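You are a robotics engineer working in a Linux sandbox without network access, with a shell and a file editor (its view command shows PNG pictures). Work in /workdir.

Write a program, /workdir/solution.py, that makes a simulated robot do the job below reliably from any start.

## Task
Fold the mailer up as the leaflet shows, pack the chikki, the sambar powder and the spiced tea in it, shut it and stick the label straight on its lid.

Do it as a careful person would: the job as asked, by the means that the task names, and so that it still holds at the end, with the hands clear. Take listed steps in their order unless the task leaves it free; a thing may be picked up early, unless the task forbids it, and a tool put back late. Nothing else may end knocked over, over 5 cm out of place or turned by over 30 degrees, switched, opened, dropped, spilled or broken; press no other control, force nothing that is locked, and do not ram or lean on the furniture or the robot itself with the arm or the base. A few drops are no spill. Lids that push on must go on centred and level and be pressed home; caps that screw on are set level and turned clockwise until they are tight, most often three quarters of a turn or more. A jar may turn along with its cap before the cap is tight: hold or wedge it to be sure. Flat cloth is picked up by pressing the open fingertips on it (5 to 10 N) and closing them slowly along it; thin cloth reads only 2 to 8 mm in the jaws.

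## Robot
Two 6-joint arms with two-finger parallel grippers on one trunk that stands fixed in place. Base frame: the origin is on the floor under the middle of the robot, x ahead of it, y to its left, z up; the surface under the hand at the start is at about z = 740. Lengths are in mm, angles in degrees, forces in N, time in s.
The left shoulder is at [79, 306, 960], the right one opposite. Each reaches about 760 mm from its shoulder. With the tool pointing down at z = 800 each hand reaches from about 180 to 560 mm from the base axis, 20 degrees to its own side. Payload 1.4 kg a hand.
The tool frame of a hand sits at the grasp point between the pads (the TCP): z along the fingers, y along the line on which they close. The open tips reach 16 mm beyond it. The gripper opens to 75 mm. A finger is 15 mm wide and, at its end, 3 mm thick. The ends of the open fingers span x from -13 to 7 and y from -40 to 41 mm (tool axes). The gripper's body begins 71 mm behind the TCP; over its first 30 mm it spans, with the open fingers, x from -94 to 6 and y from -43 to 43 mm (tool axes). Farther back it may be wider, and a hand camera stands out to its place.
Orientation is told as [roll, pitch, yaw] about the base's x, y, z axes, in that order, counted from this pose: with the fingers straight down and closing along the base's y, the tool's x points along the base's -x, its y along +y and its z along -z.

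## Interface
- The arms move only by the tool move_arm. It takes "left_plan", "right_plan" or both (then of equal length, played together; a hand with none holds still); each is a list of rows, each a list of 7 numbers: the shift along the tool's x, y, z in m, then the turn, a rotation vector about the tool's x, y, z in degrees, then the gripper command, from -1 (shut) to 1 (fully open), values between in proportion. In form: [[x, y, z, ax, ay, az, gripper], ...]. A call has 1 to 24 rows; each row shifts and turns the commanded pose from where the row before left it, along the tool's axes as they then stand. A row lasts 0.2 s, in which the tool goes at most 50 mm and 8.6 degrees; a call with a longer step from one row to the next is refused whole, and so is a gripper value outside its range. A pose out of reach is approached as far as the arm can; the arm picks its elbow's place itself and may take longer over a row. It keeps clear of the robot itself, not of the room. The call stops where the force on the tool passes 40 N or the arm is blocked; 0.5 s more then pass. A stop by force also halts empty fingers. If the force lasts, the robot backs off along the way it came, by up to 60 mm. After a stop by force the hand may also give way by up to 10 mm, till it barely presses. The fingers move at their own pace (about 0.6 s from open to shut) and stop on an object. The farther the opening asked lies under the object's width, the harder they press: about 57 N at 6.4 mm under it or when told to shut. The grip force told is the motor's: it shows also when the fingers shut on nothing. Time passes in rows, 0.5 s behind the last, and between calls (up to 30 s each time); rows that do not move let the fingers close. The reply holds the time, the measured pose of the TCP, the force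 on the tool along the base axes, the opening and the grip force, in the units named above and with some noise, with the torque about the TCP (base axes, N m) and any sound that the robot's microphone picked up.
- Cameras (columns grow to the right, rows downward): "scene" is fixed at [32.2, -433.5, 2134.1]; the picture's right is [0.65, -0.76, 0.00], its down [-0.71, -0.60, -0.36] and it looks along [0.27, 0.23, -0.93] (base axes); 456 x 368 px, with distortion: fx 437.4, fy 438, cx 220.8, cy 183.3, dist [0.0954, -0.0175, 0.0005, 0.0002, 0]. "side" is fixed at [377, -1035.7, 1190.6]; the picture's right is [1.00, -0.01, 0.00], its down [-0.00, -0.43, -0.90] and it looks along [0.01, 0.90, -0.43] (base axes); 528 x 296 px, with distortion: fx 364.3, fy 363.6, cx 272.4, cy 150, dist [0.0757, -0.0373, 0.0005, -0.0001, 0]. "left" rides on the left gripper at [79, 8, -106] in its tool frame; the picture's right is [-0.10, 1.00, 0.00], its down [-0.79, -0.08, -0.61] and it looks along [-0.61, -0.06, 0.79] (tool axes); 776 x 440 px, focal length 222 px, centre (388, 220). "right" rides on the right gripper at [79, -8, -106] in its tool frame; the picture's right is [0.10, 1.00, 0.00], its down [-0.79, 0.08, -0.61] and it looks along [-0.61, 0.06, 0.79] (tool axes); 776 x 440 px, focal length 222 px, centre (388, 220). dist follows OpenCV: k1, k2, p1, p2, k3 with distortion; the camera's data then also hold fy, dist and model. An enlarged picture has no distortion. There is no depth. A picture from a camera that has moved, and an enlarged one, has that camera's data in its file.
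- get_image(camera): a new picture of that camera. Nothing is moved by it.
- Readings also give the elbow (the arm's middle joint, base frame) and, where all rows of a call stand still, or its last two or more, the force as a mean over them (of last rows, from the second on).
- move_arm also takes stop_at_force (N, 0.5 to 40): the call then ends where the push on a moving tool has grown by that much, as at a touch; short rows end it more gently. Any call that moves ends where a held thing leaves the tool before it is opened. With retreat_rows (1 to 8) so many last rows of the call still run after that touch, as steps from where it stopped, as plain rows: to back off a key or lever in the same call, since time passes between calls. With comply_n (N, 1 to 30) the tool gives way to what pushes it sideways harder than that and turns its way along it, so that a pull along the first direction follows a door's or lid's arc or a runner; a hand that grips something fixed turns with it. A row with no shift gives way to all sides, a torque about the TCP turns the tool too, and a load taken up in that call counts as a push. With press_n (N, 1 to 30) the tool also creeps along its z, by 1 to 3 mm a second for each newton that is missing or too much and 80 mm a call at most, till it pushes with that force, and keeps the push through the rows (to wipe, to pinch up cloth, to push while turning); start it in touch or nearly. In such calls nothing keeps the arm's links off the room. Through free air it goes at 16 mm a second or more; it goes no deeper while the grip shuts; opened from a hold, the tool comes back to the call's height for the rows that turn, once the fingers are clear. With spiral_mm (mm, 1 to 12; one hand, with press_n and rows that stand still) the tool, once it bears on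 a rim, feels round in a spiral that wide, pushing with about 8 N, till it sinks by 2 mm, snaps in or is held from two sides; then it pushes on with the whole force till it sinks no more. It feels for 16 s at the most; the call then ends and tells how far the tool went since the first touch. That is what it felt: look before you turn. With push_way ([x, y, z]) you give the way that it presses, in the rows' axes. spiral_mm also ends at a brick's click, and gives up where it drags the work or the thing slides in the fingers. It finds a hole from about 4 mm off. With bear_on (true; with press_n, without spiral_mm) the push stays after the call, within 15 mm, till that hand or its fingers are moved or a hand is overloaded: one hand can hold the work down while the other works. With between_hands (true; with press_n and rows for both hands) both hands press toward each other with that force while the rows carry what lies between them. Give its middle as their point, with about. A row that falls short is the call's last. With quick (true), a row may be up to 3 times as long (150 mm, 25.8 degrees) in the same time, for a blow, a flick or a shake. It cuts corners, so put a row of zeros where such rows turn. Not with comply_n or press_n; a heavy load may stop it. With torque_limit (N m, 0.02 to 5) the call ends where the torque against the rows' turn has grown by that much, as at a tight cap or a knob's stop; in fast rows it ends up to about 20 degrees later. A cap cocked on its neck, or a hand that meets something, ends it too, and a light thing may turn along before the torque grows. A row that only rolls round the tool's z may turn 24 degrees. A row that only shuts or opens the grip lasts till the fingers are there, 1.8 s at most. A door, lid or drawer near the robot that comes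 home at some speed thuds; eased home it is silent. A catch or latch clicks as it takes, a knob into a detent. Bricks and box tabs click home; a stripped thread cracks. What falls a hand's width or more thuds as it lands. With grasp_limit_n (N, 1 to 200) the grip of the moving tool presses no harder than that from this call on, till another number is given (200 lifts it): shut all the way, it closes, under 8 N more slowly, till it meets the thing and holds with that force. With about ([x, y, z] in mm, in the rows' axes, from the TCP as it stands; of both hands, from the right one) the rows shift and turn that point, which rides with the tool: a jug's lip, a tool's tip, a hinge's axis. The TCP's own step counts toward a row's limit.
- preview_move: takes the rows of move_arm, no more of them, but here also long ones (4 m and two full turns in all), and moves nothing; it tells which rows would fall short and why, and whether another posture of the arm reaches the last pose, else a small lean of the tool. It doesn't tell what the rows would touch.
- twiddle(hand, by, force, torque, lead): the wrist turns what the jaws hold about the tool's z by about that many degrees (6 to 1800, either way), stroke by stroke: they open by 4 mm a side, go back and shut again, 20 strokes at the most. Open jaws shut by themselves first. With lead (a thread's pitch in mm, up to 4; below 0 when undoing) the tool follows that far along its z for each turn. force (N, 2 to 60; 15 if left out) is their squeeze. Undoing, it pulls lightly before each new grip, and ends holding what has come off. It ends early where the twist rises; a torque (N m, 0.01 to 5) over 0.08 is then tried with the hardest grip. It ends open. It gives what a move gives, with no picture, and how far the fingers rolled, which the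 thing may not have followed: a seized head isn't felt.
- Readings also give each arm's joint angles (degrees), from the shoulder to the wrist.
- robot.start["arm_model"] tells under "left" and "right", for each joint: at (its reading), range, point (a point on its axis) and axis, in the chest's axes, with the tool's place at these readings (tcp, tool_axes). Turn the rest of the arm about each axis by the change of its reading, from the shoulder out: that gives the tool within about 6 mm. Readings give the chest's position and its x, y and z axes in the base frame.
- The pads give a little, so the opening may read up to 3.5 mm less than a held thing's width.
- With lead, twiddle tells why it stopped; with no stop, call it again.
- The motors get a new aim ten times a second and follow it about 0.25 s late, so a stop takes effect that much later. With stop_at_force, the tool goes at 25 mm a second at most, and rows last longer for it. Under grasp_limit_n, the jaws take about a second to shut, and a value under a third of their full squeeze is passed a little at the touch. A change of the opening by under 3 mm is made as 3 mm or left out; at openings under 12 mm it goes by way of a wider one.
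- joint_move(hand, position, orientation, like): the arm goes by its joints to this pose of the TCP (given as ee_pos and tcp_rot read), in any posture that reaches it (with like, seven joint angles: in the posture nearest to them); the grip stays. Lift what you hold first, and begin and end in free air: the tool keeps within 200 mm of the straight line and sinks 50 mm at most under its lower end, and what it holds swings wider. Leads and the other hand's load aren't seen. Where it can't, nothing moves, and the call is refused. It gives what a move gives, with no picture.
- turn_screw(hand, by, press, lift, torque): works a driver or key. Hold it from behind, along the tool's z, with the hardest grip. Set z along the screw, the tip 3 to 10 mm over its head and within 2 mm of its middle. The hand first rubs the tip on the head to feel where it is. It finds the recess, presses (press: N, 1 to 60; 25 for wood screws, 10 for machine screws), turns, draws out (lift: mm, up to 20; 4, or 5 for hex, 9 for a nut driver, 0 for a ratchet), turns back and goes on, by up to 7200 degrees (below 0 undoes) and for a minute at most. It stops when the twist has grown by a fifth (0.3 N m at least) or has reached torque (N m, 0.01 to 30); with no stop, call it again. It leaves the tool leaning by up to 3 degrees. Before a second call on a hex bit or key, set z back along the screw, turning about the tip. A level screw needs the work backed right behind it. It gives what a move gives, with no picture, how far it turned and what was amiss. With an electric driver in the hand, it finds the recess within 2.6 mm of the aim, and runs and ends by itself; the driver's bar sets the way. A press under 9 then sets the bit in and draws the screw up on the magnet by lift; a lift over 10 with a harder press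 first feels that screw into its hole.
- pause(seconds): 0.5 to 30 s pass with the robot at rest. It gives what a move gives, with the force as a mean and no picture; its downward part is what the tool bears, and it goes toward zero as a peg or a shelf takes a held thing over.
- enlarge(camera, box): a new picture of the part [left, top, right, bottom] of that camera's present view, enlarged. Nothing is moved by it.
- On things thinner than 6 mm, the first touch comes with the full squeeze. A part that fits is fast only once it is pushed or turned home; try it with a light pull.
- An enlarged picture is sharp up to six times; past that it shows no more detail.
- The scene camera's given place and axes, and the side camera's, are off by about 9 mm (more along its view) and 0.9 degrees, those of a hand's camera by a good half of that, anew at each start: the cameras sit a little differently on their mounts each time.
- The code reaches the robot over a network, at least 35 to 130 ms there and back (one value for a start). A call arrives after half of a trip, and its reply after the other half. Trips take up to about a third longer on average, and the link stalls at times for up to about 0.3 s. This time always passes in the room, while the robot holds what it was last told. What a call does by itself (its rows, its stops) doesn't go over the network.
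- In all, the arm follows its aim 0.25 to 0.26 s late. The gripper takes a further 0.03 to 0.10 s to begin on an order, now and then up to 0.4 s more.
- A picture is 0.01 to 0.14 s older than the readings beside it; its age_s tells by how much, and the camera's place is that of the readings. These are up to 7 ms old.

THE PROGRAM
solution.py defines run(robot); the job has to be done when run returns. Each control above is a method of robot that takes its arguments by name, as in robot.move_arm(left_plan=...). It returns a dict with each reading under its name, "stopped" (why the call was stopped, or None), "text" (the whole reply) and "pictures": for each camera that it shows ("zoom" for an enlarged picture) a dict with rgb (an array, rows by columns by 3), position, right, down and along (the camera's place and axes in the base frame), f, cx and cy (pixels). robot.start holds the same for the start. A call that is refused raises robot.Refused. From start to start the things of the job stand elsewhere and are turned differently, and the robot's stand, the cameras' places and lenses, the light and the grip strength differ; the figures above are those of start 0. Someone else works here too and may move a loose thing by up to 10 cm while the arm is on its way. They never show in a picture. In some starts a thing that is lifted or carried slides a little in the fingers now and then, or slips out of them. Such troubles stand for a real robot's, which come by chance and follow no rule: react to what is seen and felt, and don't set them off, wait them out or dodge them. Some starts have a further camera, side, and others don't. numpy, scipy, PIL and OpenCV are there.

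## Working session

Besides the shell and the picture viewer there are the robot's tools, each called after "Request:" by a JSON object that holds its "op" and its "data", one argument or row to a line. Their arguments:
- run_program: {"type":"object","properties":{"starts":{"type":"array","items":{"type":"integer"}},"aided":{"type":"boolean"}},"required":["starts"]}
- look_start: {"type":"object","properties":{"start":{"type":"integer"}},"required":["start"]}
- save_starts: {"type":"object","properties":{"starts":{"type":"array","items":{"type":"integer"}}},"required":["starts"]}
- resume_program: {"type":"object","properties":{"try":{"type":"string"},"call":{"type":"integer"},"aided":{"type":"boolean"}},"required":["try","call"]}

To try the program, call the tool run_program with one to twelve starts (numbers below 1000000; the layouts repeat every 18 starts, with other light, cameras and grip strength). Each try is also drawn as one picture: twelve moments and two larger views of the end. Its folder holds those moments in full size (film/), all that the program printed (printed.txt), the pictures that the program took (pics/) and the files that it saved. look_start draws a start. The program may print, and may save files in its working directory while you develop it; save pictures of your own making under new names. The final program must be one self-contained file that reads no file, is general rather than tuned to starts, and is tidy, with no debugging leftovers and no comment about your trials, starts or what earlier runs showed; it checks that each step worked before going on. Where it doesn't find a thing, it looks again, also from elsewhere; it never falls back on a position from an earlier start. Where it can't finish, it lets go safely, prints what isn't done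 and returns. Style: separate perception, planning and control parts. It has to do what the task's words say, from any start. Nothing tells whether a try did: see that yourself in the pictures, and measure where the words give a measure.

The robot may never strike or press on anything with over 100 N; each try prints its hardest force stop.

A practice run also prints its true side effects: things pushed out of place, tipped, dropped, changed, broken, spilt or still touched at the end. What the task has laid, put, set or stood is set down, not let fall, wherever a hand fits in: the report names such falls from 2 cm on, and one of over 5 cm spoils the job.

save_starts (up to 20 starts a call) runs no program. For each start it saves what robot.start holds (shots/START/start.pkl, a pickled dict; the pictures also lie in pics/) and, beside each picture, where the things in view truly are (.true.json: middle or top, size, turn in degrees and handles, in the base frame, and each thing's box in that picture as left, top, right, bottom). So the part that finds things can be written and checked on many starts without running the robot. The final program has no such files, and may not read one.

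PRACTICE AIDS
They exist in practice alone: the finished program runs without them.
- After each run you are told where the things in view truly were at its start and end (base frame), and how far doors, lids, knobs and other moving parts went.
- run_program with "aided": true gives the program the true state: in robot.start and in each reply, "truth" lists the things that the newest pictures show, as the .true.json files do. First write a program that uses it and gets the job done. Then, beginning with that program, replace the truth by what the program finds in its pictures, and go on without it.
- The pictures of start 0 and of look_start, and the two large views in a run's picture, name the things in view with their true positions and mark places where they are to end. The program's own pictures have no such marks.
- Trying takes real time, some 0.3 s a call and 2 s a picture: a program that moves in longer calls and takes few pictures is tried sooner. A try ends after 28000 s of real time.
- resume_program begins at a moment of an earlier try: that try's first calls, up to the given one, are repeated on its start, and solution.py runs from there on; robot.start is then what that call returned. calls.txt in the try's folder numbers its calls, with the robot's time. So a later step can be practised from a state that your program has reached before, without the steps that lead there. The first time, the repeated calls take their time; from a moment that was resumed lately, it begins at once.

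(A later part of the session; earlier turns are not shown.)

```bash
cd /workdir; grep '!!!\|variant\|END\|CRASH' runs/086_start*/log.txt | cut -c1-220
```

```text
runs/086_start0/log.txt:variant 11 24
runs/086_start0/log.txt:!!! #289 rolling a side wall: the wall isn't between the fingers
runs/086_start0/log.txt:!!! #314 Failed: rolling a side wall. Not done: fold the side walls; pack the cartons; shut the lid; stick the label straight on the lid.
runs/086_start0/log.txt:END #317 t621 cpu56 E(392 -34 -90) T(404 -34 -90 t0) front=84/82 back=91/72 lid=-25/-23 flap=-4/-5 fe+=86/84 be+=81/81 w+=-3/-1 o+=51/52 t+=40/29 i+=63/71 fe-=83/84 be-=72/71 w-=10/11 i-=16/14 lab
runs/086_start1/log.txt:variant 11 24
runs/086_start1/log.txt:!!! #249 rolling a side wall: the wall isn't between the fingers
runs/086_start1/log.txt:!!! #270 rolling a side wall: the wall isn't between the fingers
runs/086_start1/log.txt:!!! #290 rolling a side wall: the wall isn't between the fingers
runs/086_start1/log.txt:!!! #296 Failed: rolling a side wall. Not done: fold the side walls; pack the cartons; shut the lid; stick the label straight on the lid.
runs/086_start1/log.txt:END #298 t593 cpu69 E(392 -59 -84) T(400 -66 -85 t0) front=83/84 back=75/72 lid=-28/-24 fe+=85/85 be+=75/73 o+=51/50 t+=41/49 i+=59/51 fe-=85/84 be-=68/70 w-=9/11 i-=17/14 label T(601 -313 815 y-7
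runs/086_start13/log.txt:variant 11 24
runs/086_start13/log.txt:!!! #139 starting the back wall: the fingers shut on nothing
runs/086_start13/log.txt:!!! #150 starting the back wall: the fingers shut on nothing
runs/086_start13/log.txt:!!! #161 starting the back wall: the fingers shut on nothing
runs/086_start13/log.txt:!!! #167 Failed: starting the back wall. Not done: fold the front and back walls; fold the ears; fold the side walls; pack the cartons; shut the lid; stick the label straight on the lid.
runs/086_start13/log.txt:END #169 t319 cpu45 E(405 -4 -93) T(400 12 -91 t0) front=80/82 i+=14/16 i-=13/14 label T(672 -214 815 y-94 t0) sambar T(381 428 751 y-159 t0) chikki T(467 -385 749 y-79 t0) spiced T(370 -440 751 
runs/086_start15/log.txt:variant 11 24
runs/086_start15/log.txt:!!! #333 rolling a side wall: the wall isn't between the fingers
runs/086_start15/log.txt:!!! #358 Failed: rolling a side wall. Not done: fold the side walls; pack the cartons; shut the lid; stick the label straight on the lid.
runs/086_start15/log.txt:END #361 t692 cpu78 E(368 -6 -83) T(356 -10 -84 t0) front=86/84 back=91/72 lid=-26/-25 fe+=85/85 be+=75/73 o+=50/51 t+=42/30 i+=65/74 fe-=83/84 be-=71/70 w-=6/9 i-=15/14 label T(679 -191 815 y-10
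runs/086_start16/log.txt:variant 11 24
runs/086_start16/log.txt:!!! #312 raising a side wall: stopped in row 5 (right hand): the force on the tool passed its limit at 40 N (the readings are from after the stop); the commanded pose is now the measured one
runs/086_start16/log.txt:!!! #355 rolling a side wall: the wall isn't between the fingers
runs/086_start16/log.txt:!!! #375 rolling a side wall: the wall isn't between the fingers
runs/086_start16/log.txt:!!! #395 rolling a side wall: the wall isn't between the fingers
runs/086_start16/log.txt:!!! #401 Failed: rolling a side wall. Not done: fold the side walls; pack the cartons; shut the lid; stick the label straight on the lid.
runs/086_start16/log.txt:END #404 t809 cpu96 E(306 70 -78) T(321 64 -79 t0) front=83/83 back=65/63 lid=-29/-25 flap=-6/-8 fe+=86/84 be+=69/71 w+=30/32 o+=47/48 t+=46/30 i+=47/60 fe-=82/84 be-=78/78 w-=-3/-1 i-=14/15 labe
runs/086_start2/log.txt:variant 11 24
runs/086_start2/log.txt:!!! #197 folding the back wall: stopped (left hand): the force on the tool passed its limit at 40 N (the readings are from after the stop); the commanded pose is now the measured one
runs/086_start2/log.txt:!!! #347 rolling a side wall: the wall isn't between the fingers
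runs/086_start2/log.txt:!!! #369 rolling a side wall: the wall isn't between the fingers
runs/086_start2/log.txt:!!! #390 rolling a side wall: the wall isn't between the fingers
runs/086_start2/log.txt:!!! #397 Failed: rolling a side wall. Not done: fold the side walls; pack the cartons; shut the lid; stick the label straight on the lid.
runs/086_start2/log.txt:END #399 t767 cpu98 E(329 -10 -81) T(337 -16 -82 t0) front=83/84 back=68/67 lid=-28/-25 fe+=86/85 be+=86/84 o+=50/50 t+=39/48 i+=59/50 fe-=85/84 be-=69/69 w-=12/13 i-=16/15 label T(540 -245 815 y-
runs/086_start3/log.txt:variant 11 24
runs/086_start3/log.txt:!!! #259 rolling a side wall: the wall isn't between the fingers
runs/086_start3/log.txt:!!! #280 rolling a side wall: the wall isn't between the fingers
runs/086_start3/log.txt:!!! #300 rolling a side wall: the wall isn't between the fingers
runs/086_start3/log.txt:!!! #306 Failed: rolling a side wall. Not done: fold the side walls; pack the cartons; shut the lid; stick the label straight on the lid.
runs/086_start3/log.txt:END #308 t606 cpu63 E(357 -48 -81) T(353 -42 -79 t0) front=85/85 back=64/63 lid=-32/-29 fe+=89/85 be+=85/84 o+=51/51 t+=43/52 i+=44/45 fe-=83/84 be-=69/70 w-=10/11 i-=17/14 label T(561 -347 815 y-
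runs/086_start4/log.txt:variant 7 15
runs/086_start4/log.txt:!!! #239 raising a side wall: stopped in row 5 (right hand): the force on the tool passed its limit at 40 N (the readings are from after the stop); the commanded pose is now the measured one
runs/086_start4/log.txt:!!! #280 rolling a side wall: the wall isn't between the fingers
runs/086_start4/log.txt:!!! #303 rolling a side wall: the wall isn't between the fingers
runs/086_start4/log.txt:!!! #324 rolling a side wall: the wall isn't between the fingers
runs/086_start4/log.txt:!!! #330 Failed: rolling a side wall. Not done: fold the side walls; pack the cartons; shut the lid; stick the label straight on the lid.
runs/086_start4/log.txt:END #333 t640 cpu61 E(377 92 -88) T(384 96 -87 t0) front=76/77 back=70/68 lid=-27/-24 flap=-2/-4 fe+=86/85 be+=74/71 w+=-3/-2 o+=48/51 t+=40/27 i+=54/66 fe-=83/84 be-=70/70 w-=12/12 i-=15/14 label
runs/086_start5/log.txt:variant 11 24
runs/086_start5/log.txt:!!! #54 bringing the mailer within reach: stopped in row 19 (right hand): the force on the tool passed its limit at 40 N (the readings are from after the stop); the commanded pose is now the measu
runs/086_start5/log.txt:!!! #132 starting the front wall: the fingers shut on nothing
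runs/086_start5/log.txt:!!! #208 Failed: folding the front wall. Not done: fold the front and back walls; fold the ears; fold the side walls; pack the cartons; shut the lid; stick the label straight on the lid.
runs/086_start5/log.txt:END #211 t381 cpu57 E(334 73 -89) T(326 73 -90 t0) front=16/16 fe+=-4/1 i+=12/14 i-=11/14 label T(550 -161 815 y-65 t0) sambar T(371 499 751 y-101 t0) chikki T(347 -451 749 y154 t0) spiced T(458 -
runs/086_start7/log.txt:variant 11 24
runs/086_start7/log.txt:!!! #349 rolling a side wall: the wall isn't between the fingers
runs/086_start7/log.txt:!!! #381 rolling a side wall: the wall isn't between the fingers
runs/086_start7/log.txt:!!! #387 Failed: rolling a side wall. Not done: fold the side walls; pack the cartons; shut the lid; stick the label straight on the lid.
runs/086_start7/log.txt:END #389 t726 cpu86 E(394 55 -77) T(384 61 -76 t0) front=79/81 back=64/61 lid=-30/-27 fe+=87/84 be+=75/70 w+=17/19 o+=54/51 t+=37/4 i+=58/73 fe-=84/84 be-=63/62 i-=16/15 label T(569 -173 815 y-84 
runs/086_start8/log.txt:variant 7 15
runs/086_start8/log.txt:!!! #30 moving the sambar powder aside: stopped in row 9 (left hand): the held thing left the tool; the commanded pose is now the measured one
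runs/086_start8/log.txt:!!! #265 rolling a side wall: the wall isn't between the fingers
runs/086_start8/log.txt:!!! #290 Failed: rolling a side wall. Not done: fold the side walls; pack the cartons; shut the lid; stick the label straight on the lid.
runs/086_start8/log.txt:END #293 t570 cpu61 E(362 -26 -83) T(369 -29 -83 t0) front=85/85 back=91/72 lid=-26/-26 fe+=89/85 be+=76/73 w+=3/4 o+=49/51 t+=38/26 i+=64/74 fe-=84/84 be-=72/69 w-=8/10 i-=16/14 label T(551 -395 
runs/086_start9/log.txt:variant 11 24
runs/086_start9/log.txt:!!! #75 bringing the mailer within reach: stopped in row 3 (right hand): the force on the tool passed its limit at 40 N (the readings are from after the stop); the commanded pose is now the measur
runs/086_start9/log.txt:!!! #99 bringing the mailer within reach: stopped in row 3 (right hand): the force on the tool passed its limit at 40 N (the readings are from after the stop); the commanded pose is now the measur
runs/086_start9/log.txt:!!! #188 bringing the mailer within reach: the mailer has moved
runs/086_start9/log.txt:!!! #294 folding the back wall: the fingers shut on nothing
runs/086_start9/log.txt:!!! #309 folding the back wall: there is no room for the hand
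runs/086_start9/log.txt:!!! #486 rolling a side wall: the wall isn't between the fingers
runs/086_start9/log.txt:!!! #508 rolling a side wall: the wall isn't between the fingers
runs/086_start9/log.txt:END #508 t987 cpu145 E(345 70 -81) T(358 82 -73 t0) front=82/81 back=89/87 lid=-21/-18 fe+=88/102 be+=73/89 w+=3/5 o+=43/89 t+=28/3 i+=50/117 fe-=83/84 be-=72/66 w-=11/13 i-=19/15 label T(596 -51 
```

```bash
cd /workdir; wc -l parts/*; cat parts/62_walls.py; cat dev/log.py; cat dev/x_var.py; cat dev/sh.sh
```

```text
   118 parts/10_geometry.py
    77 parts/15_mailer.py
   126 parts/20_kinematics.py
    49 parts/25_shapes.py
   104 parts/30_camera.py
   101 parts/32_sketch.py
   161 parts/34_belief.py
   186 parts/36_things.py
   216 parts/38_scene.py
   118 parts/40_room.py
   152 parts/42_aims.py
   566 parts/44_manoeuvres.py
   184 parts/46_layout.py
   141 parts/50_control.py
   288 parts/55_crew.py
   202 parts/60_things.py
   199 parts/62_walls.py
   157 parts/64_lid.py
    97 parts/70_job.py
  3242 total


# ============================================================================
# Control: folding the walls
# ============================================================================

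def rolled(angles, side):
    return angles["outer", side] > 82 and sum(angles[name] for name in strip(side)) > 255


def start_panel(crew, hand, name):
    """Bends a flat panel so far that a finger gets at it."""
    lever = crew.engage(make_room(crew, Lever(hand, crew.angles, name)))
    aim, wide, tight, force = lever.aim, min(lever.span + 7, 75), lever.span - 14, 19
    crew.approach(hand, lambda: aim(0, wide, wide, up=30))
    crew.go(hand, aim(0, wide, wide, up=10), gain=vec(0.7, 0.7, 0))
    crew.go(hand, aim(0, wide, wide), aim(0, wide, wide, 6, pinning=0), aim(0, wide, wide, force, pinning=0.55), step=4)
    crew.grip(hand, aim(0, lever.span, tight, force, pinning=0.6), lever.span - 8, rows=6, grasp_limit_n=14)
    span, tilts, hand.trim = hand.gap, np.linspace(0, lever.top, int(lever.top / 3) + 2)[1:], np.zeros(3)
    shares = np.interp(tilts, (30, 45), (1, 0.85))
    way = [aim(tilt, span, tight, force * share, pull=lever.pull * share) for tilt, share in zip(tilts, shares)]
    crew.strain(hand, aim(0, span, tight, force, pinning=0.8, pull=lever.pull), *way)
    crew.wait(lever.hold)
    tilt, free = lever.top / 2 + 4, min(hand.gap + 10, 75)
    crew.go(hand, aim(tilt, span, tight, force, pull=lever.pull / 2), aim(tilt, span, free, 0.7 * force),
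            aim(tilt, span, free, 6), step=20, may_stop=True)
    crew.insist(hand, aim(tilt, span, free, up=8), aim(0, span, free, up=60), step=20)
    expected = dict.fromkeys([name] + ["base"] * (name == "back"), 0.3 * (lever.top - 7))
    crew.scene.expect({lever.panel.parent: 0} if name[0] == "inner" else {}, 1, 5)
    crew.inspect(hand, expected, 7, crew.short_of(expected))


def fold_front(crew):
    hand, angles = crew.right, crew.angles
    holder = Press(crew.left, angles, [(x, 85, CARD) for x in (-20, -50)], ["table"] + NAMES,
                   [stance(180, lean) for lean in (-40, -30, -20)], 75)
    push = crew.engage(make_room(crew, PushOver(hand, angles)), holder)

    def at_edge(drive=0, load=0.0, out=0, up=0):
        return push.aim(angles["front"], min(push.WIDTH * sind(angles["front"]), 22), drive, load, out, up)

    def driving(angle):
        over = np.interp(angle, (50, 90), (min(push.WIDTH * sind(start), 22), 18))
        return push.aim(angle, over, np.interp(angle, (10, 30, 60, 90), (6, 4, 1, 0)))

    crew.approach(hand, lambda: at_edge(out=14, up=40))
    start = angles["front"]
    crew.go(hand, at_edge(out=12, up=10), gain=0.8)
    crew.go(hand, at_edge(out=12), at_edge(out=12).pressing(2), step=5)
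    if start < 40:
        crew.go(hand, at_edge().but(push=(0, 3, -2)), at_edge(5, 0.3), step=4)
    stops = [start] + [angle for angle in (30, 50, 70, 90, 108, 122, 133) if angle > start + 5] + [push.TOP] * 2
    for a, b in zip(stops, stops[1:]):
        crew.go(hand, *map(driving, np.linspace(a, b, 5)[1:]), gain=0.6)
    crew.wait(5)
    crew.ease_off(hand, *[push.aim(90 + (push.TOP - 90) * part, 18, 0, part) for part in np.linspace(1, 0, 5)])
    crew.go(hand, push.aim(80, 18, 0, 0), push.aim(80, 18, 0, 0, up=50))
    crew.scene.expect({("front ear", side): -4 for side in SIDES}, 7)
    expected = {"front": spring_back(push.TOP)}
    crew.inspect(hand, expected, 6, crew.short_of(expected))


def fold_back(crew):
    scene, angles = crew.scene, crew.angles
    lift = make_room(crew, *[LiftBack(hand, angles) for hand in crew.hands])
    hand, bias = lift.hand, 0.0
    crew.engage(lift, Straddle(crew.other(hand), angles), 16)

    def lead(start, end, slant, load=1.0, gain=0.7):
        """Leads the wall to a shape, sees with the other hand's camera how far it falls short, and tells that."""
        nonlocal bias
        aims = [lift.aim(shape, slant, 0, load) for shape in np.linspace(start, end, 5)[1:]]
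        blocked = crew.strain(hand, *aims)
        require(hand.gap > 1, "the wing has slipped out")
        if blocked:
            return 0
        back, lid = (placed(name, lift.shape(*end))[:3, 2] for name in ("back", "lid"))
        twist = turn_of(crew.local(hand.tcp)[:3, :3] @ aims[-1].rotation.T)[0]
        felt = end[0] + np.degrees((crew.miss(hand, aims[-1]) - lid * np.radians(twist) * 48) @ back / 62.7)
        scene.expect_lid(felt + bias, end[0] + end[1] + twist, {lift.wing: end[2], "front": 93, "base": 0})
        if scene.look(crew.other(hand)):
            bias = angles["back"] - felt
        hand.trim = (hand.trim + gain * back * np.radians(end[0] - angles["back"]) * 62.7).clip(-18, 18)
        return end[0] - angles["back"]

    scene.expect({name: angles[name] for name in ("back", "lid")}, 5)
    crew.approach(hand, lambda: lift.ready(55).moved(EZ * 10))
    crew.go(hand, lift.ready(44), gain=0.8)
    crew.go(hand, lift.ready(), gain=0.8)
    now, slant = (angles["back"], angles["lid"], lift.FOLD), lift.variant[0]
    for index, shapes in enumerate(lift.lifts):
        if index:
            crew.wait(2)
            hand.trim *= 0.3
            lead(now, (spring_back(now[0]) + 2, now[1] / 2, lift.FOLD), slant, 0.2, 0)
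            now, hand.trim = (angles["back"] - 2, angles["lid"], lift.FOLD), np.zeros(3)
            slants = np.r_[slant, np.linspace(slant, lift.variant[index], 5), lift.variant[index]]
            crew.go(hand, *[lift.aim(now, each, 14, 0) for each in slants])
        slant = lift.variant[index]
        crew.grip(hand, lift.aim(now, slant, 0, 0), rows=3)
        for shape in shapes:
            short, now = lead(now, shape, slant), shape
    if short > 3:
        lead(now, now, slant)
    crew.wait(5)
    way = np.linspace((*now, 1), (*lift.END, 0), 8)[1:]
    crew.ease_off(hand, *[lift.aim(each[:3], slant, 0, each[3]) for each in way])
    crew.insist(hand, *[lift.aim(lift.END, slant, 34, 0)] * 3, lift.aim(lift.END, slant, 34, 0, 50))
    scene.expect({lift.wing: 10, "front": crew.before["front"]}, 6)
    crew.inspect(hand, {"back": lift.END[0] - 4, "lid": lift.END[1]})


def fold_ear(crew, hand, name):
    side, angles = -hand.sign, crew.angles
    holder = Press(crew.other(hand), angles, [(-side * 140, y, CARD) for y in (-40, 0, 40)], ["table"] + strip(-side))
    fold = crew.engage(make_room(crew, EarFold(hand, angles, name)), holder)
    top = fold.variant[2]

    def bent(angle, gap=0, out=0):
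        return fold.aim(gap, out, fold.shape(angle))

    crew.approach(hand, lambda: fold.ready(26, 50))
    crew.go(hand, fold.ready(26, 35), gain=0.8)
    crew.go(hand, fold.ready(26), gain=0.5, step=20)
    crew.grip(hand, fold.ready(0), rows=3)
    crew.go(hand, *map(bent, np.linspace(fold.start(), top, 22)[1:]), turn=7)
    require(hand.gap > 1, "the ear has slipped out")
    axis = placed(fold.wall, fold.shape(0))[:3, :3] @ PANELS[name].axis
    lag = turn_of(bent(top).rotation @ crew.local(hand.tcp)[:3, :3].T) @ axis
    if np.linalg.norm(crew.miss(hand, bent(top))) < 8:
        crew.go(hand, *[bent(top + lag.clip(0, 6))] * 3)
    crew.wait(4)
    rest = spring_back(top) + 2
    crew.go(hand, *map(bent, np.linspace(top, rest, 9)[1:]), turn=7)
    crew.insist(hand, *[bent(rest, 22)] * 3, bent(rest, 22, 50))
    crew.inspect(hand, {name: rest}, 5)


def side_holder(crew, hand, rolling):
    """How the other hand holds the mailer while this one works on its side wall."""
    other, side, angles = crew.other(hand), -hand.sign, crew.angles
    if rolled(angles, -side):
        return WallGrip(other, angles), 12
    if rolling:
        return EarGrip(other, angles, ("back ear", -side)), 14
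    return Press(other, angles, [(-side * x, y, CARD) for x in (10, 40) for y in (-15, 15)], ["table", "base"]), 17


def raise_side(crew, hand):
    scoop = crew.engage(make_room(crew, Scoop(hand, crew.angles)), *side_holder(crew, hand, False))

    def way(a, b):
        return [scoop.aim(scoop.shape(*each)) for each in np.linspace(a, b, 5)[1:]]

    crew.approach(hand, lambda: scoop.under(255, 40))
    crew.go(hand, scoop.under(245, 10), gain=0.8)
    crew.go(hand, scoop.under(242, 2), gain=0.6)
    deepest, held = scoop.under(218, 2), scoop.aim(scoop.shape(*scoop.WAY[0]))
    crew.go(hand, scoop.under(228, 1), deepest.but(push=-EX * scoop.side), step=6)
    crew.go(hand, *[deepest.toward(held, part) for part in (0.25, 0.5, 0.75)])
    crew.grip(hand, held, rows=3)
    for a, b in zip(scoop.WAY, scoop.WAY[1:]):
        crew.go(hand, *way(a, b), gain=0.5, step=20)
    require(hand.gap > 1, "the wall has slipped out")
    crew.wait(3)
    crew.go(hand, *way(scoop.WAY[-1], scoop.END), step=20)
    rest = scoop.shape(*scoop.END)
    crew.insist(hand, *[scoop.aim(rest, 25)] * 3, scoop.aim(rest, 25, 45))
    crew.inspect(hand, rest, 7)


def roll_side(crew, hand):
    """The fingers end round the wall, gripping it lightly, and slide down it: that draws the tabs into their slots."""
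    roll = crew.engage(make_room(crew, Roll(hand, crew.angles)), *side_holder(crew, hand, True))
    crew.approach(hand, lambda: roll.ready(25))
    crew.go(hand, roll.ready(12), gain=0.8)
    for rest, lean, outer in roll.way():
        stop = crew.insist(hand, roll.aim(rest, lean, outer), gain=0.5 if rest < 110 else vec(0, 0, 0.5), step=10)
        require(not stop, stop)
    crew.insist(hand, roll.home(28, 2), *[roll.home(28, 2)] * 6, step=4, grasp_limit_n=SQUEEZE)
    require(5 < hand.gap < 14, "the wall isn't between the fingers")
    crew.insist(hand, roll.home(28, SLIDE), roll.home(14, SLIDE), step=3)
    crew.wait(2)
    crew.withdraw(hand, 80)
    sprung = dict(zip(strip(roll.side), (51, 38, 65)))
    crew.inspect(hand, dict.fromkeys(strip(roll.side), 90), 4, [sprung])


def seat_side(crew, hand, force):
    """Presses a rolled wall down, so that its tabs click home."""
    side = -hand.sign
    press = Press(hand, crew.angles, [(side * WALL_X, -10, WALL_TOP)], walls(side))
    crew.engage(press)
    crew.take_hold(press, force)
    crew.release(hand)
    crew.inspect(hand, dict.fromkeys(strip(side), 90), 4)


SQUEEZE, SLIDE = 7, 15


# ---------------------------------------------------------------- development logging
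import pickle, time, traceback
np.set_printoptions(precision=1,suppress=True,linewidth=200)
LOGF=open('log.txt','w'); DATA=[]; TANG={}; TRUE={}; CREW=[None]; RB=[None]; FAKE=False; STOP_AFTER=None
def P(*a): print(*a,file=LOGF,flush=True)
_print=print
def print(*a,**k):
    if k: return _print(*a,**k)
    _print('!!! #%d'%RB[0].n,*a,file=LOGF,flush=True); NT[0]+=1
    if NT[0]>MAXT: raise Halt()
NT=[0]; MAXT=6; MAXCLOCK=1500
class Halt(BaseException): pass
TNAMES={'mailer front wall':'front','mailer back wall':'back','mailer lid':'lid','mailer tuck flap':'flap'}
for s_,w_ in ((1,'right'),(-1,'left')):
    TNAMES.update({f'mailer {w_} front ear':('front ear',s_),f'mailer {w_} back ear':('back ear',s_),f'mailer {w_} outer wall':('outer',s_),f'mailer {w_} wall top':('top',s_),f'mailer {w_} inner wall':('inner',s_),f'mailer {w_} lid wing':('wing',s_),f'mailer {w_} wing':('wing',s_)})
def short(k): return k if isinstance(k,str) else ''.join(str(w)[0] for w in k[0].split())+('+-'[k[1]<0] if k[0]!='thing' else str(k[1]))
def xyz(F): return '(%.0f %.0f %.0f)'%(F[0,3],F[1,3],heading(F[:,0]))
class Count:
    def __init__(s,robot): s.r,s.n,s.start,s.Refused,s.clock=robot,0,robot.start,robot.Refused,0; s.upd(robot.start)
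    def upd(s,r):
        s.clock=r.get('clock',s.clock)
        for t in r.get('truth',[]):
            TRUE[t['name']]=t
            if t['name'] in TNAMES and 'now' in t: TANG[TNAMES[t['name']]]=t['now']
    def __getattr__(s,k):
        def f(**a):
            if s.clock>MAXCLOCK: raise Halt()
            s.n+=1; r=getattr(s.r,k)(**a); s.upd(r)
            if r.get('stopped'): P('#%d'%s.n,'STOP',k,[x for x in a if 'plan' in x],r['stopped'][:150])
            for l in r.get('text','').split('\n'):
                if 'heard' in l or 'now the measured' in l: P('#%d'%s.n,'TEXT',l[:150])
            return r
        return f
def shape(names=None):
    c=CREW[0]; t=TRUE.get('mailer'); o='E'+xyz(c.frame)+(' T(%.0f %.0f %.0f t%s)'%(*t['centre'][:2],t['yaw'],t['tilt']) if t else '')
    return o+' '+' '.join('%s=%d/%d'%(short(k),round(v),round(TANG.get(k,0))) for k,v in c.angles.items() if (k in names if names is not None else abs(v)>2.5 or abs(TANG.get(k,0))>2.5) or abs(v-TANG.get(k,v))>7)
def thing(n):
    t=TRUE.get(n); return '%s T(%.0f %.0f %.0f y%.0f t%s)'%(n[:6],*t['centre'],t['yaw'],t.get('tilt')) if t else ''
def brief(v):
    if isinstance(v,tuple): return '('+','.join(map(brief,v))+')'
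    if isinstance(v,np.ndarray) and v.shape==(3,3): return 't%d>%d,c%d'%(round(np.degrees(np.arccos(np.clip(-v[2,2],-1,1)))),round(heading(-v[:,2])),round(heading(v[:,0])))
    if isinstance(v,np.ndarray) and v.shape==(4,4): return xyz(v)
    return str(v)
def limits(m,F,blocks,other):
    o=[]
    for a,ch in m.stages():
        q,mar=m.hand.errors.reading_for(a.into(F).tcp); d=Room(F,{**m.angles,**ch},blocks,other,m.touched).eases(arm_balls(m.hand.errors,q,a.gap),m.working); lim=Linkage.LIMITS
        j=np.minimum(q-lim[:,0],lim[:,1]-q); d['J%d'%(j.argmin()+1) if j.min()<=mar+0.01 else 'reach']=(mar-3)/11; n=min(d,key=d.get); o.append('%.1f%s'%(d[n],short(n)))
    return ' '.join(o)
def wrap_(owner,name,after=None,before=None):
    f=getattr(owner,name) if owner else globals()[name]
    def g(*a,**k):
        if before: before(*a,**k)
        r=f(*a,**k)
        if after: after(r,*a,**k)
        return r
    setattr(owner,name,g) if owner else globals().__setitem__(name,g)
def arg(x): return x.name[0].upper() if isinstance(x,Hand) else short(x) if isinstance(x,(str,tuple)) and len(x) and isinstance(x[0],str) else type(x).__name__ if isinstance(x,Manoeuvre) else ''
for n_ in 'survey calibrate seek_carton pick_up set_down shove drag start_panel fold_front fold_back fold_ear raise_side roll_side seat_side fold_on_lid roll_wing shut_lid take_label lay_label smooth_label stick_label'.split():
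    wrap_(None,n_,before=lambda c,*a,n=n_,**k:P('== #%d t%.0f cpu%.0f'%(RB[0].n,RB[0].clock,time.process_time()),n,*[arg(x) for x in a]),
          after=lambda r,c,*a,n=n_,**k:P('   ->',*([thing('label')] if 'label' in n else [thing(x) for x in CARTONS] if n in('pick_up','set_down','seek_carton') else [shape()])))
wrap_(None,'survey',after=lambda r,c:P('   things',*['%s%s %s'%(n[:6],xyz(b.frame),thing(n)) for n,b in c.scene.cartons.items()],'feeder',xyz(c.scene.feeder),thing('label feeder'),'edge',xyz(c.scene.ground.edge),'leaflet',c.scene.leaflet and xyz(c.scene.leaflet.frame)))
wrap_(None,'choose_place',after=lambda r,st,*a:remoteness(r,a[0])>1 and P('   place',xyz(r),*['%s%s %.2f'%(type(m).__name__[:6],m.hand.name[0].upper(),e) for x in st for e,m in [best_of(x,r,a[3])] if e<0.6]))
wrap_(None,'plan_shove',after=lambda r,h,F,*a:P('   plan_shove',r and (xyz(F@r[0].move),[(n.spot[:2],brief(n.variant)) for n in r])))
wrap_(None,'best_of',after=lambda r,ms,F,bl:isinstance(r[1],Carry) and P('   carry',r[1].hand.name[0].upper(),'%.2f'%r[0],brief(r[1].variant),limits(r[1],F,bl,None)))
wrap_(None,'route',after=lambda r,*a,**k:r[1]<12 and P('   route room %.0f'%r[1],len(r[0])))
wrap_(Crew,'choose',after=lambda r,c,m,o=None:P('   choose',type(m).__name__,m.hand.name[0].upper(),'%.2f'%r,brief(m.variant),limits(m,c.frame,c.scene.blocks(),o) if r<0.6 else ''))
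wrap_(Crew,'recover',after=lambda r,c:P('   recovered',shape()))
wrap_(Crew,'park',before=lambda c,h,*a:P('   park',h.name[0].upper()))
wrap_(Crew,'__init__',after=lambda r,c,*a:CREW.__setitem__(0,c))
wrap_(Crew,'grip',after=lambda r,c,h,*a,**k:P('   #%d grip %.1f'%(RB[0].n,h.gap)))
def went(r,c,h,*aims,**k):
    e=c.miss(h,aims[-1]); F=h.force@c.frame[:3,:3]
    P('     #%d go %s'%(RB[0].n,h.name[0].upper()),aims[-1].place,'e',e,'trim',h.trim,'F',F,'g%.1f'%h.gap,' '.join('%s=%d'%(short(k),round(v)) for k,v in TANG.items() if abs(v-LAST.get(k,0))>1.5)); LAST.update({k:v for k,v in TANG.items() if abs(v-LAST.get(k,0))>1.5})
LAST={}
wrap_(Crew,'go',after=went)
def before_fit(s,shot,guesses=()):
    DATA.append(dict(n=RB[0].n,cam=shot.hand.name,values=s.belief.values.copy(),cov=np.float32(s.belief.covariance),postures=[h.errors.posture for h in s.hands],q=[h.q for h in s.hands],gaps=[h.gap for h in s.hands],palettes={h.name:v for h,v in s.palettes.items()},guesses=list(guesses),ang=dict(TANG),truth=dict(TRUE)))
    s.was=apply(inverse(s.frame)@shot.hand.tcp,(0,0,16))
def after_fit(r,s,shot,guesses=()):
    P('    #%d look %s %s q%.2f/%d'%(RB[0].n,shot.hand.name[0].upper(),r,s.quality,s.points),'d',apply(inverse(s.frame)@shot.hand.tcp,(0,0,16))-s.was,shape(guesses[0] if guesses else ()))
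    sk=Fit(s.belief,shot.view,shot.hand.errors,shot.camera).sketch(); im=np.clip(shot.view.rgb,0,255).astype(np.uint8).copy()
    for p,q in zip(sk.pixels,sk.matches()): cv2.circle(im,(int(p[0]*4),int(p[1]*4)),4,(0,255,0) if q>.4 else (255,0,0),-1,shift=2)
    cv2.putText(im,'%d %s %.2f'%(RB[0].n,shot.hand.name,s.quality),(5,430),0,0.6,(255,255,0),2); cv2.imwrite('look_%04d_%s.jpg'%(RB[0].n,shot.hand.name[0]),im[...,::-1])
wrap_(Scene,'fit',after=after_fit,before=before_fit)
wrap_(Scene,'find_carton',after=lambda r,s,sg,n,*a,**k:P('    find',r,n,xyz(s.cartons[n].frame) if r else '',thing(n)))
wrap_(Scene,'sharpen_carton',after=lambda r,s,n:P('    sharpen',r,xyz(s.cartons[n].frame),thing(n)))
wrap_(Scene,'find_label',after=lambda r,s,*a:P('    label %.2f'%r[1],xyz(r[0]),thing('label')))
class Pk(pickle.Pickler):
    def persistent_id(s,o):
        if isinstance(o,type) and globals().get(o.__name__) is o and o.__module__==Crew.__module__: return 'C'+o.__name__
        if o is RB[0]: return 'robot'
        if isinstance(o,Shot) or (isinstance(o,dict) and 'left_ee_pos' in o): return 'none'
        if isinstance(o,tuple) and len(o)==3 and isinstance(o[0],list) and isinstance(o[1],np.ndarray) and isinstance(o[2],list): return 'none'
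        if isinstance(o,Ground) and not s.whole: return 'ground'
def dump(o,f,whole=False):
    with open(f,'wb') as h: p=Pk(h); p.whole=whole; p.dump(o)
def load(f,ground=None):
    u=type('U',(pickle.Unpickler,),{'persistent_load':lambda s,i:{'robot':RB[0],'none':None,'ground':ground}[i] if i[0]!='C' else globals()[i[1:]]})
    return u(open(f,'rb')).load()
def restore(run,n):
    c=load('/workdir/runs/%s/ck_%d.pkl'%(run,n),load('/workdir/runs/%s/ck_ground.pkl'%run)); b=c.scene.belief
    for eye,part in b.part.items(): eye.values=b.values[part[0]:part[-1]+1]
    CREW[0]=c; RB[0].n=n; c.motion.reply=RB[0].start; return c
def checkpoint(c,*a,**k):
    import os
    if c.scene.surveyed:
        if not os.path.exists('ck_ground.pkl'): dump(c.scene.ground,'ck_ground.pkl',True)
        dump(c,'ck_%d.pkl'%RB[0].n)
for n_ in 'move_carton shove drag start_panel fold_front fold_back fold_ear raise_side roll_side seat_side raise_lid fold_wing fold_flap roll_wing shut_lid stick_label'.split(): wrap_(None,n_,before=checkpoint)
_run=run; RESUME=None; TWEAK=lambda robot:None
def run(robot):
    RB[0]=Count(robot); TWEAK(robot); pickle.dump({k:v for k,v in robot.start.items()},open('start.pkl','wb'))
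    if STOP_AFTER:
        for k in list(STEPS)[STOP_AFTER:]: del STEPS[k]
    try:
        if RESUME: RESUME[2](restore(*RESUME[:2]))
        else: _run(RB[0])
    except Halt: P('HALT')
    except Exception: P('CRASH',traceback.format_exc()[-1200:])
    P('END #%d t%.0f cpu%.0f'%(RB[0].n,RB[0].clock,time.process_time()),shape(),thing('label'),*[thing(x) for x in CARTONS])
    pickle.dump(DATA,open('data.pkl','wb'))

def TWEAK(robot):
    global SQUEEZE,SLIDE
    SQUEEZE,SLIDE=((7,15),(11,24))[int(abs(robot.start['left_ee_pos'][0])*10)%2]; P('variant',SQUEEZE,SLIDE)
#!/bin/bash
# sh.sh run start from to : log lines between call numbers
awk -v a=$3 -v b=$4 '{ if (match($0,/#[0-9]+/)) n=substr($0,RSTART+1,RLENGTH-1)+0; if (n>=a && n<=b) print }' runs/$1_start$2/log.txt | grep -v "TEXT stopped" | sed 's/the commanded pose is now.*//; s/(the readings are.*//; s/  */ /g; s/\[ /[/g; s/ \]/]/g' | cut -c1-${W:-190}
```

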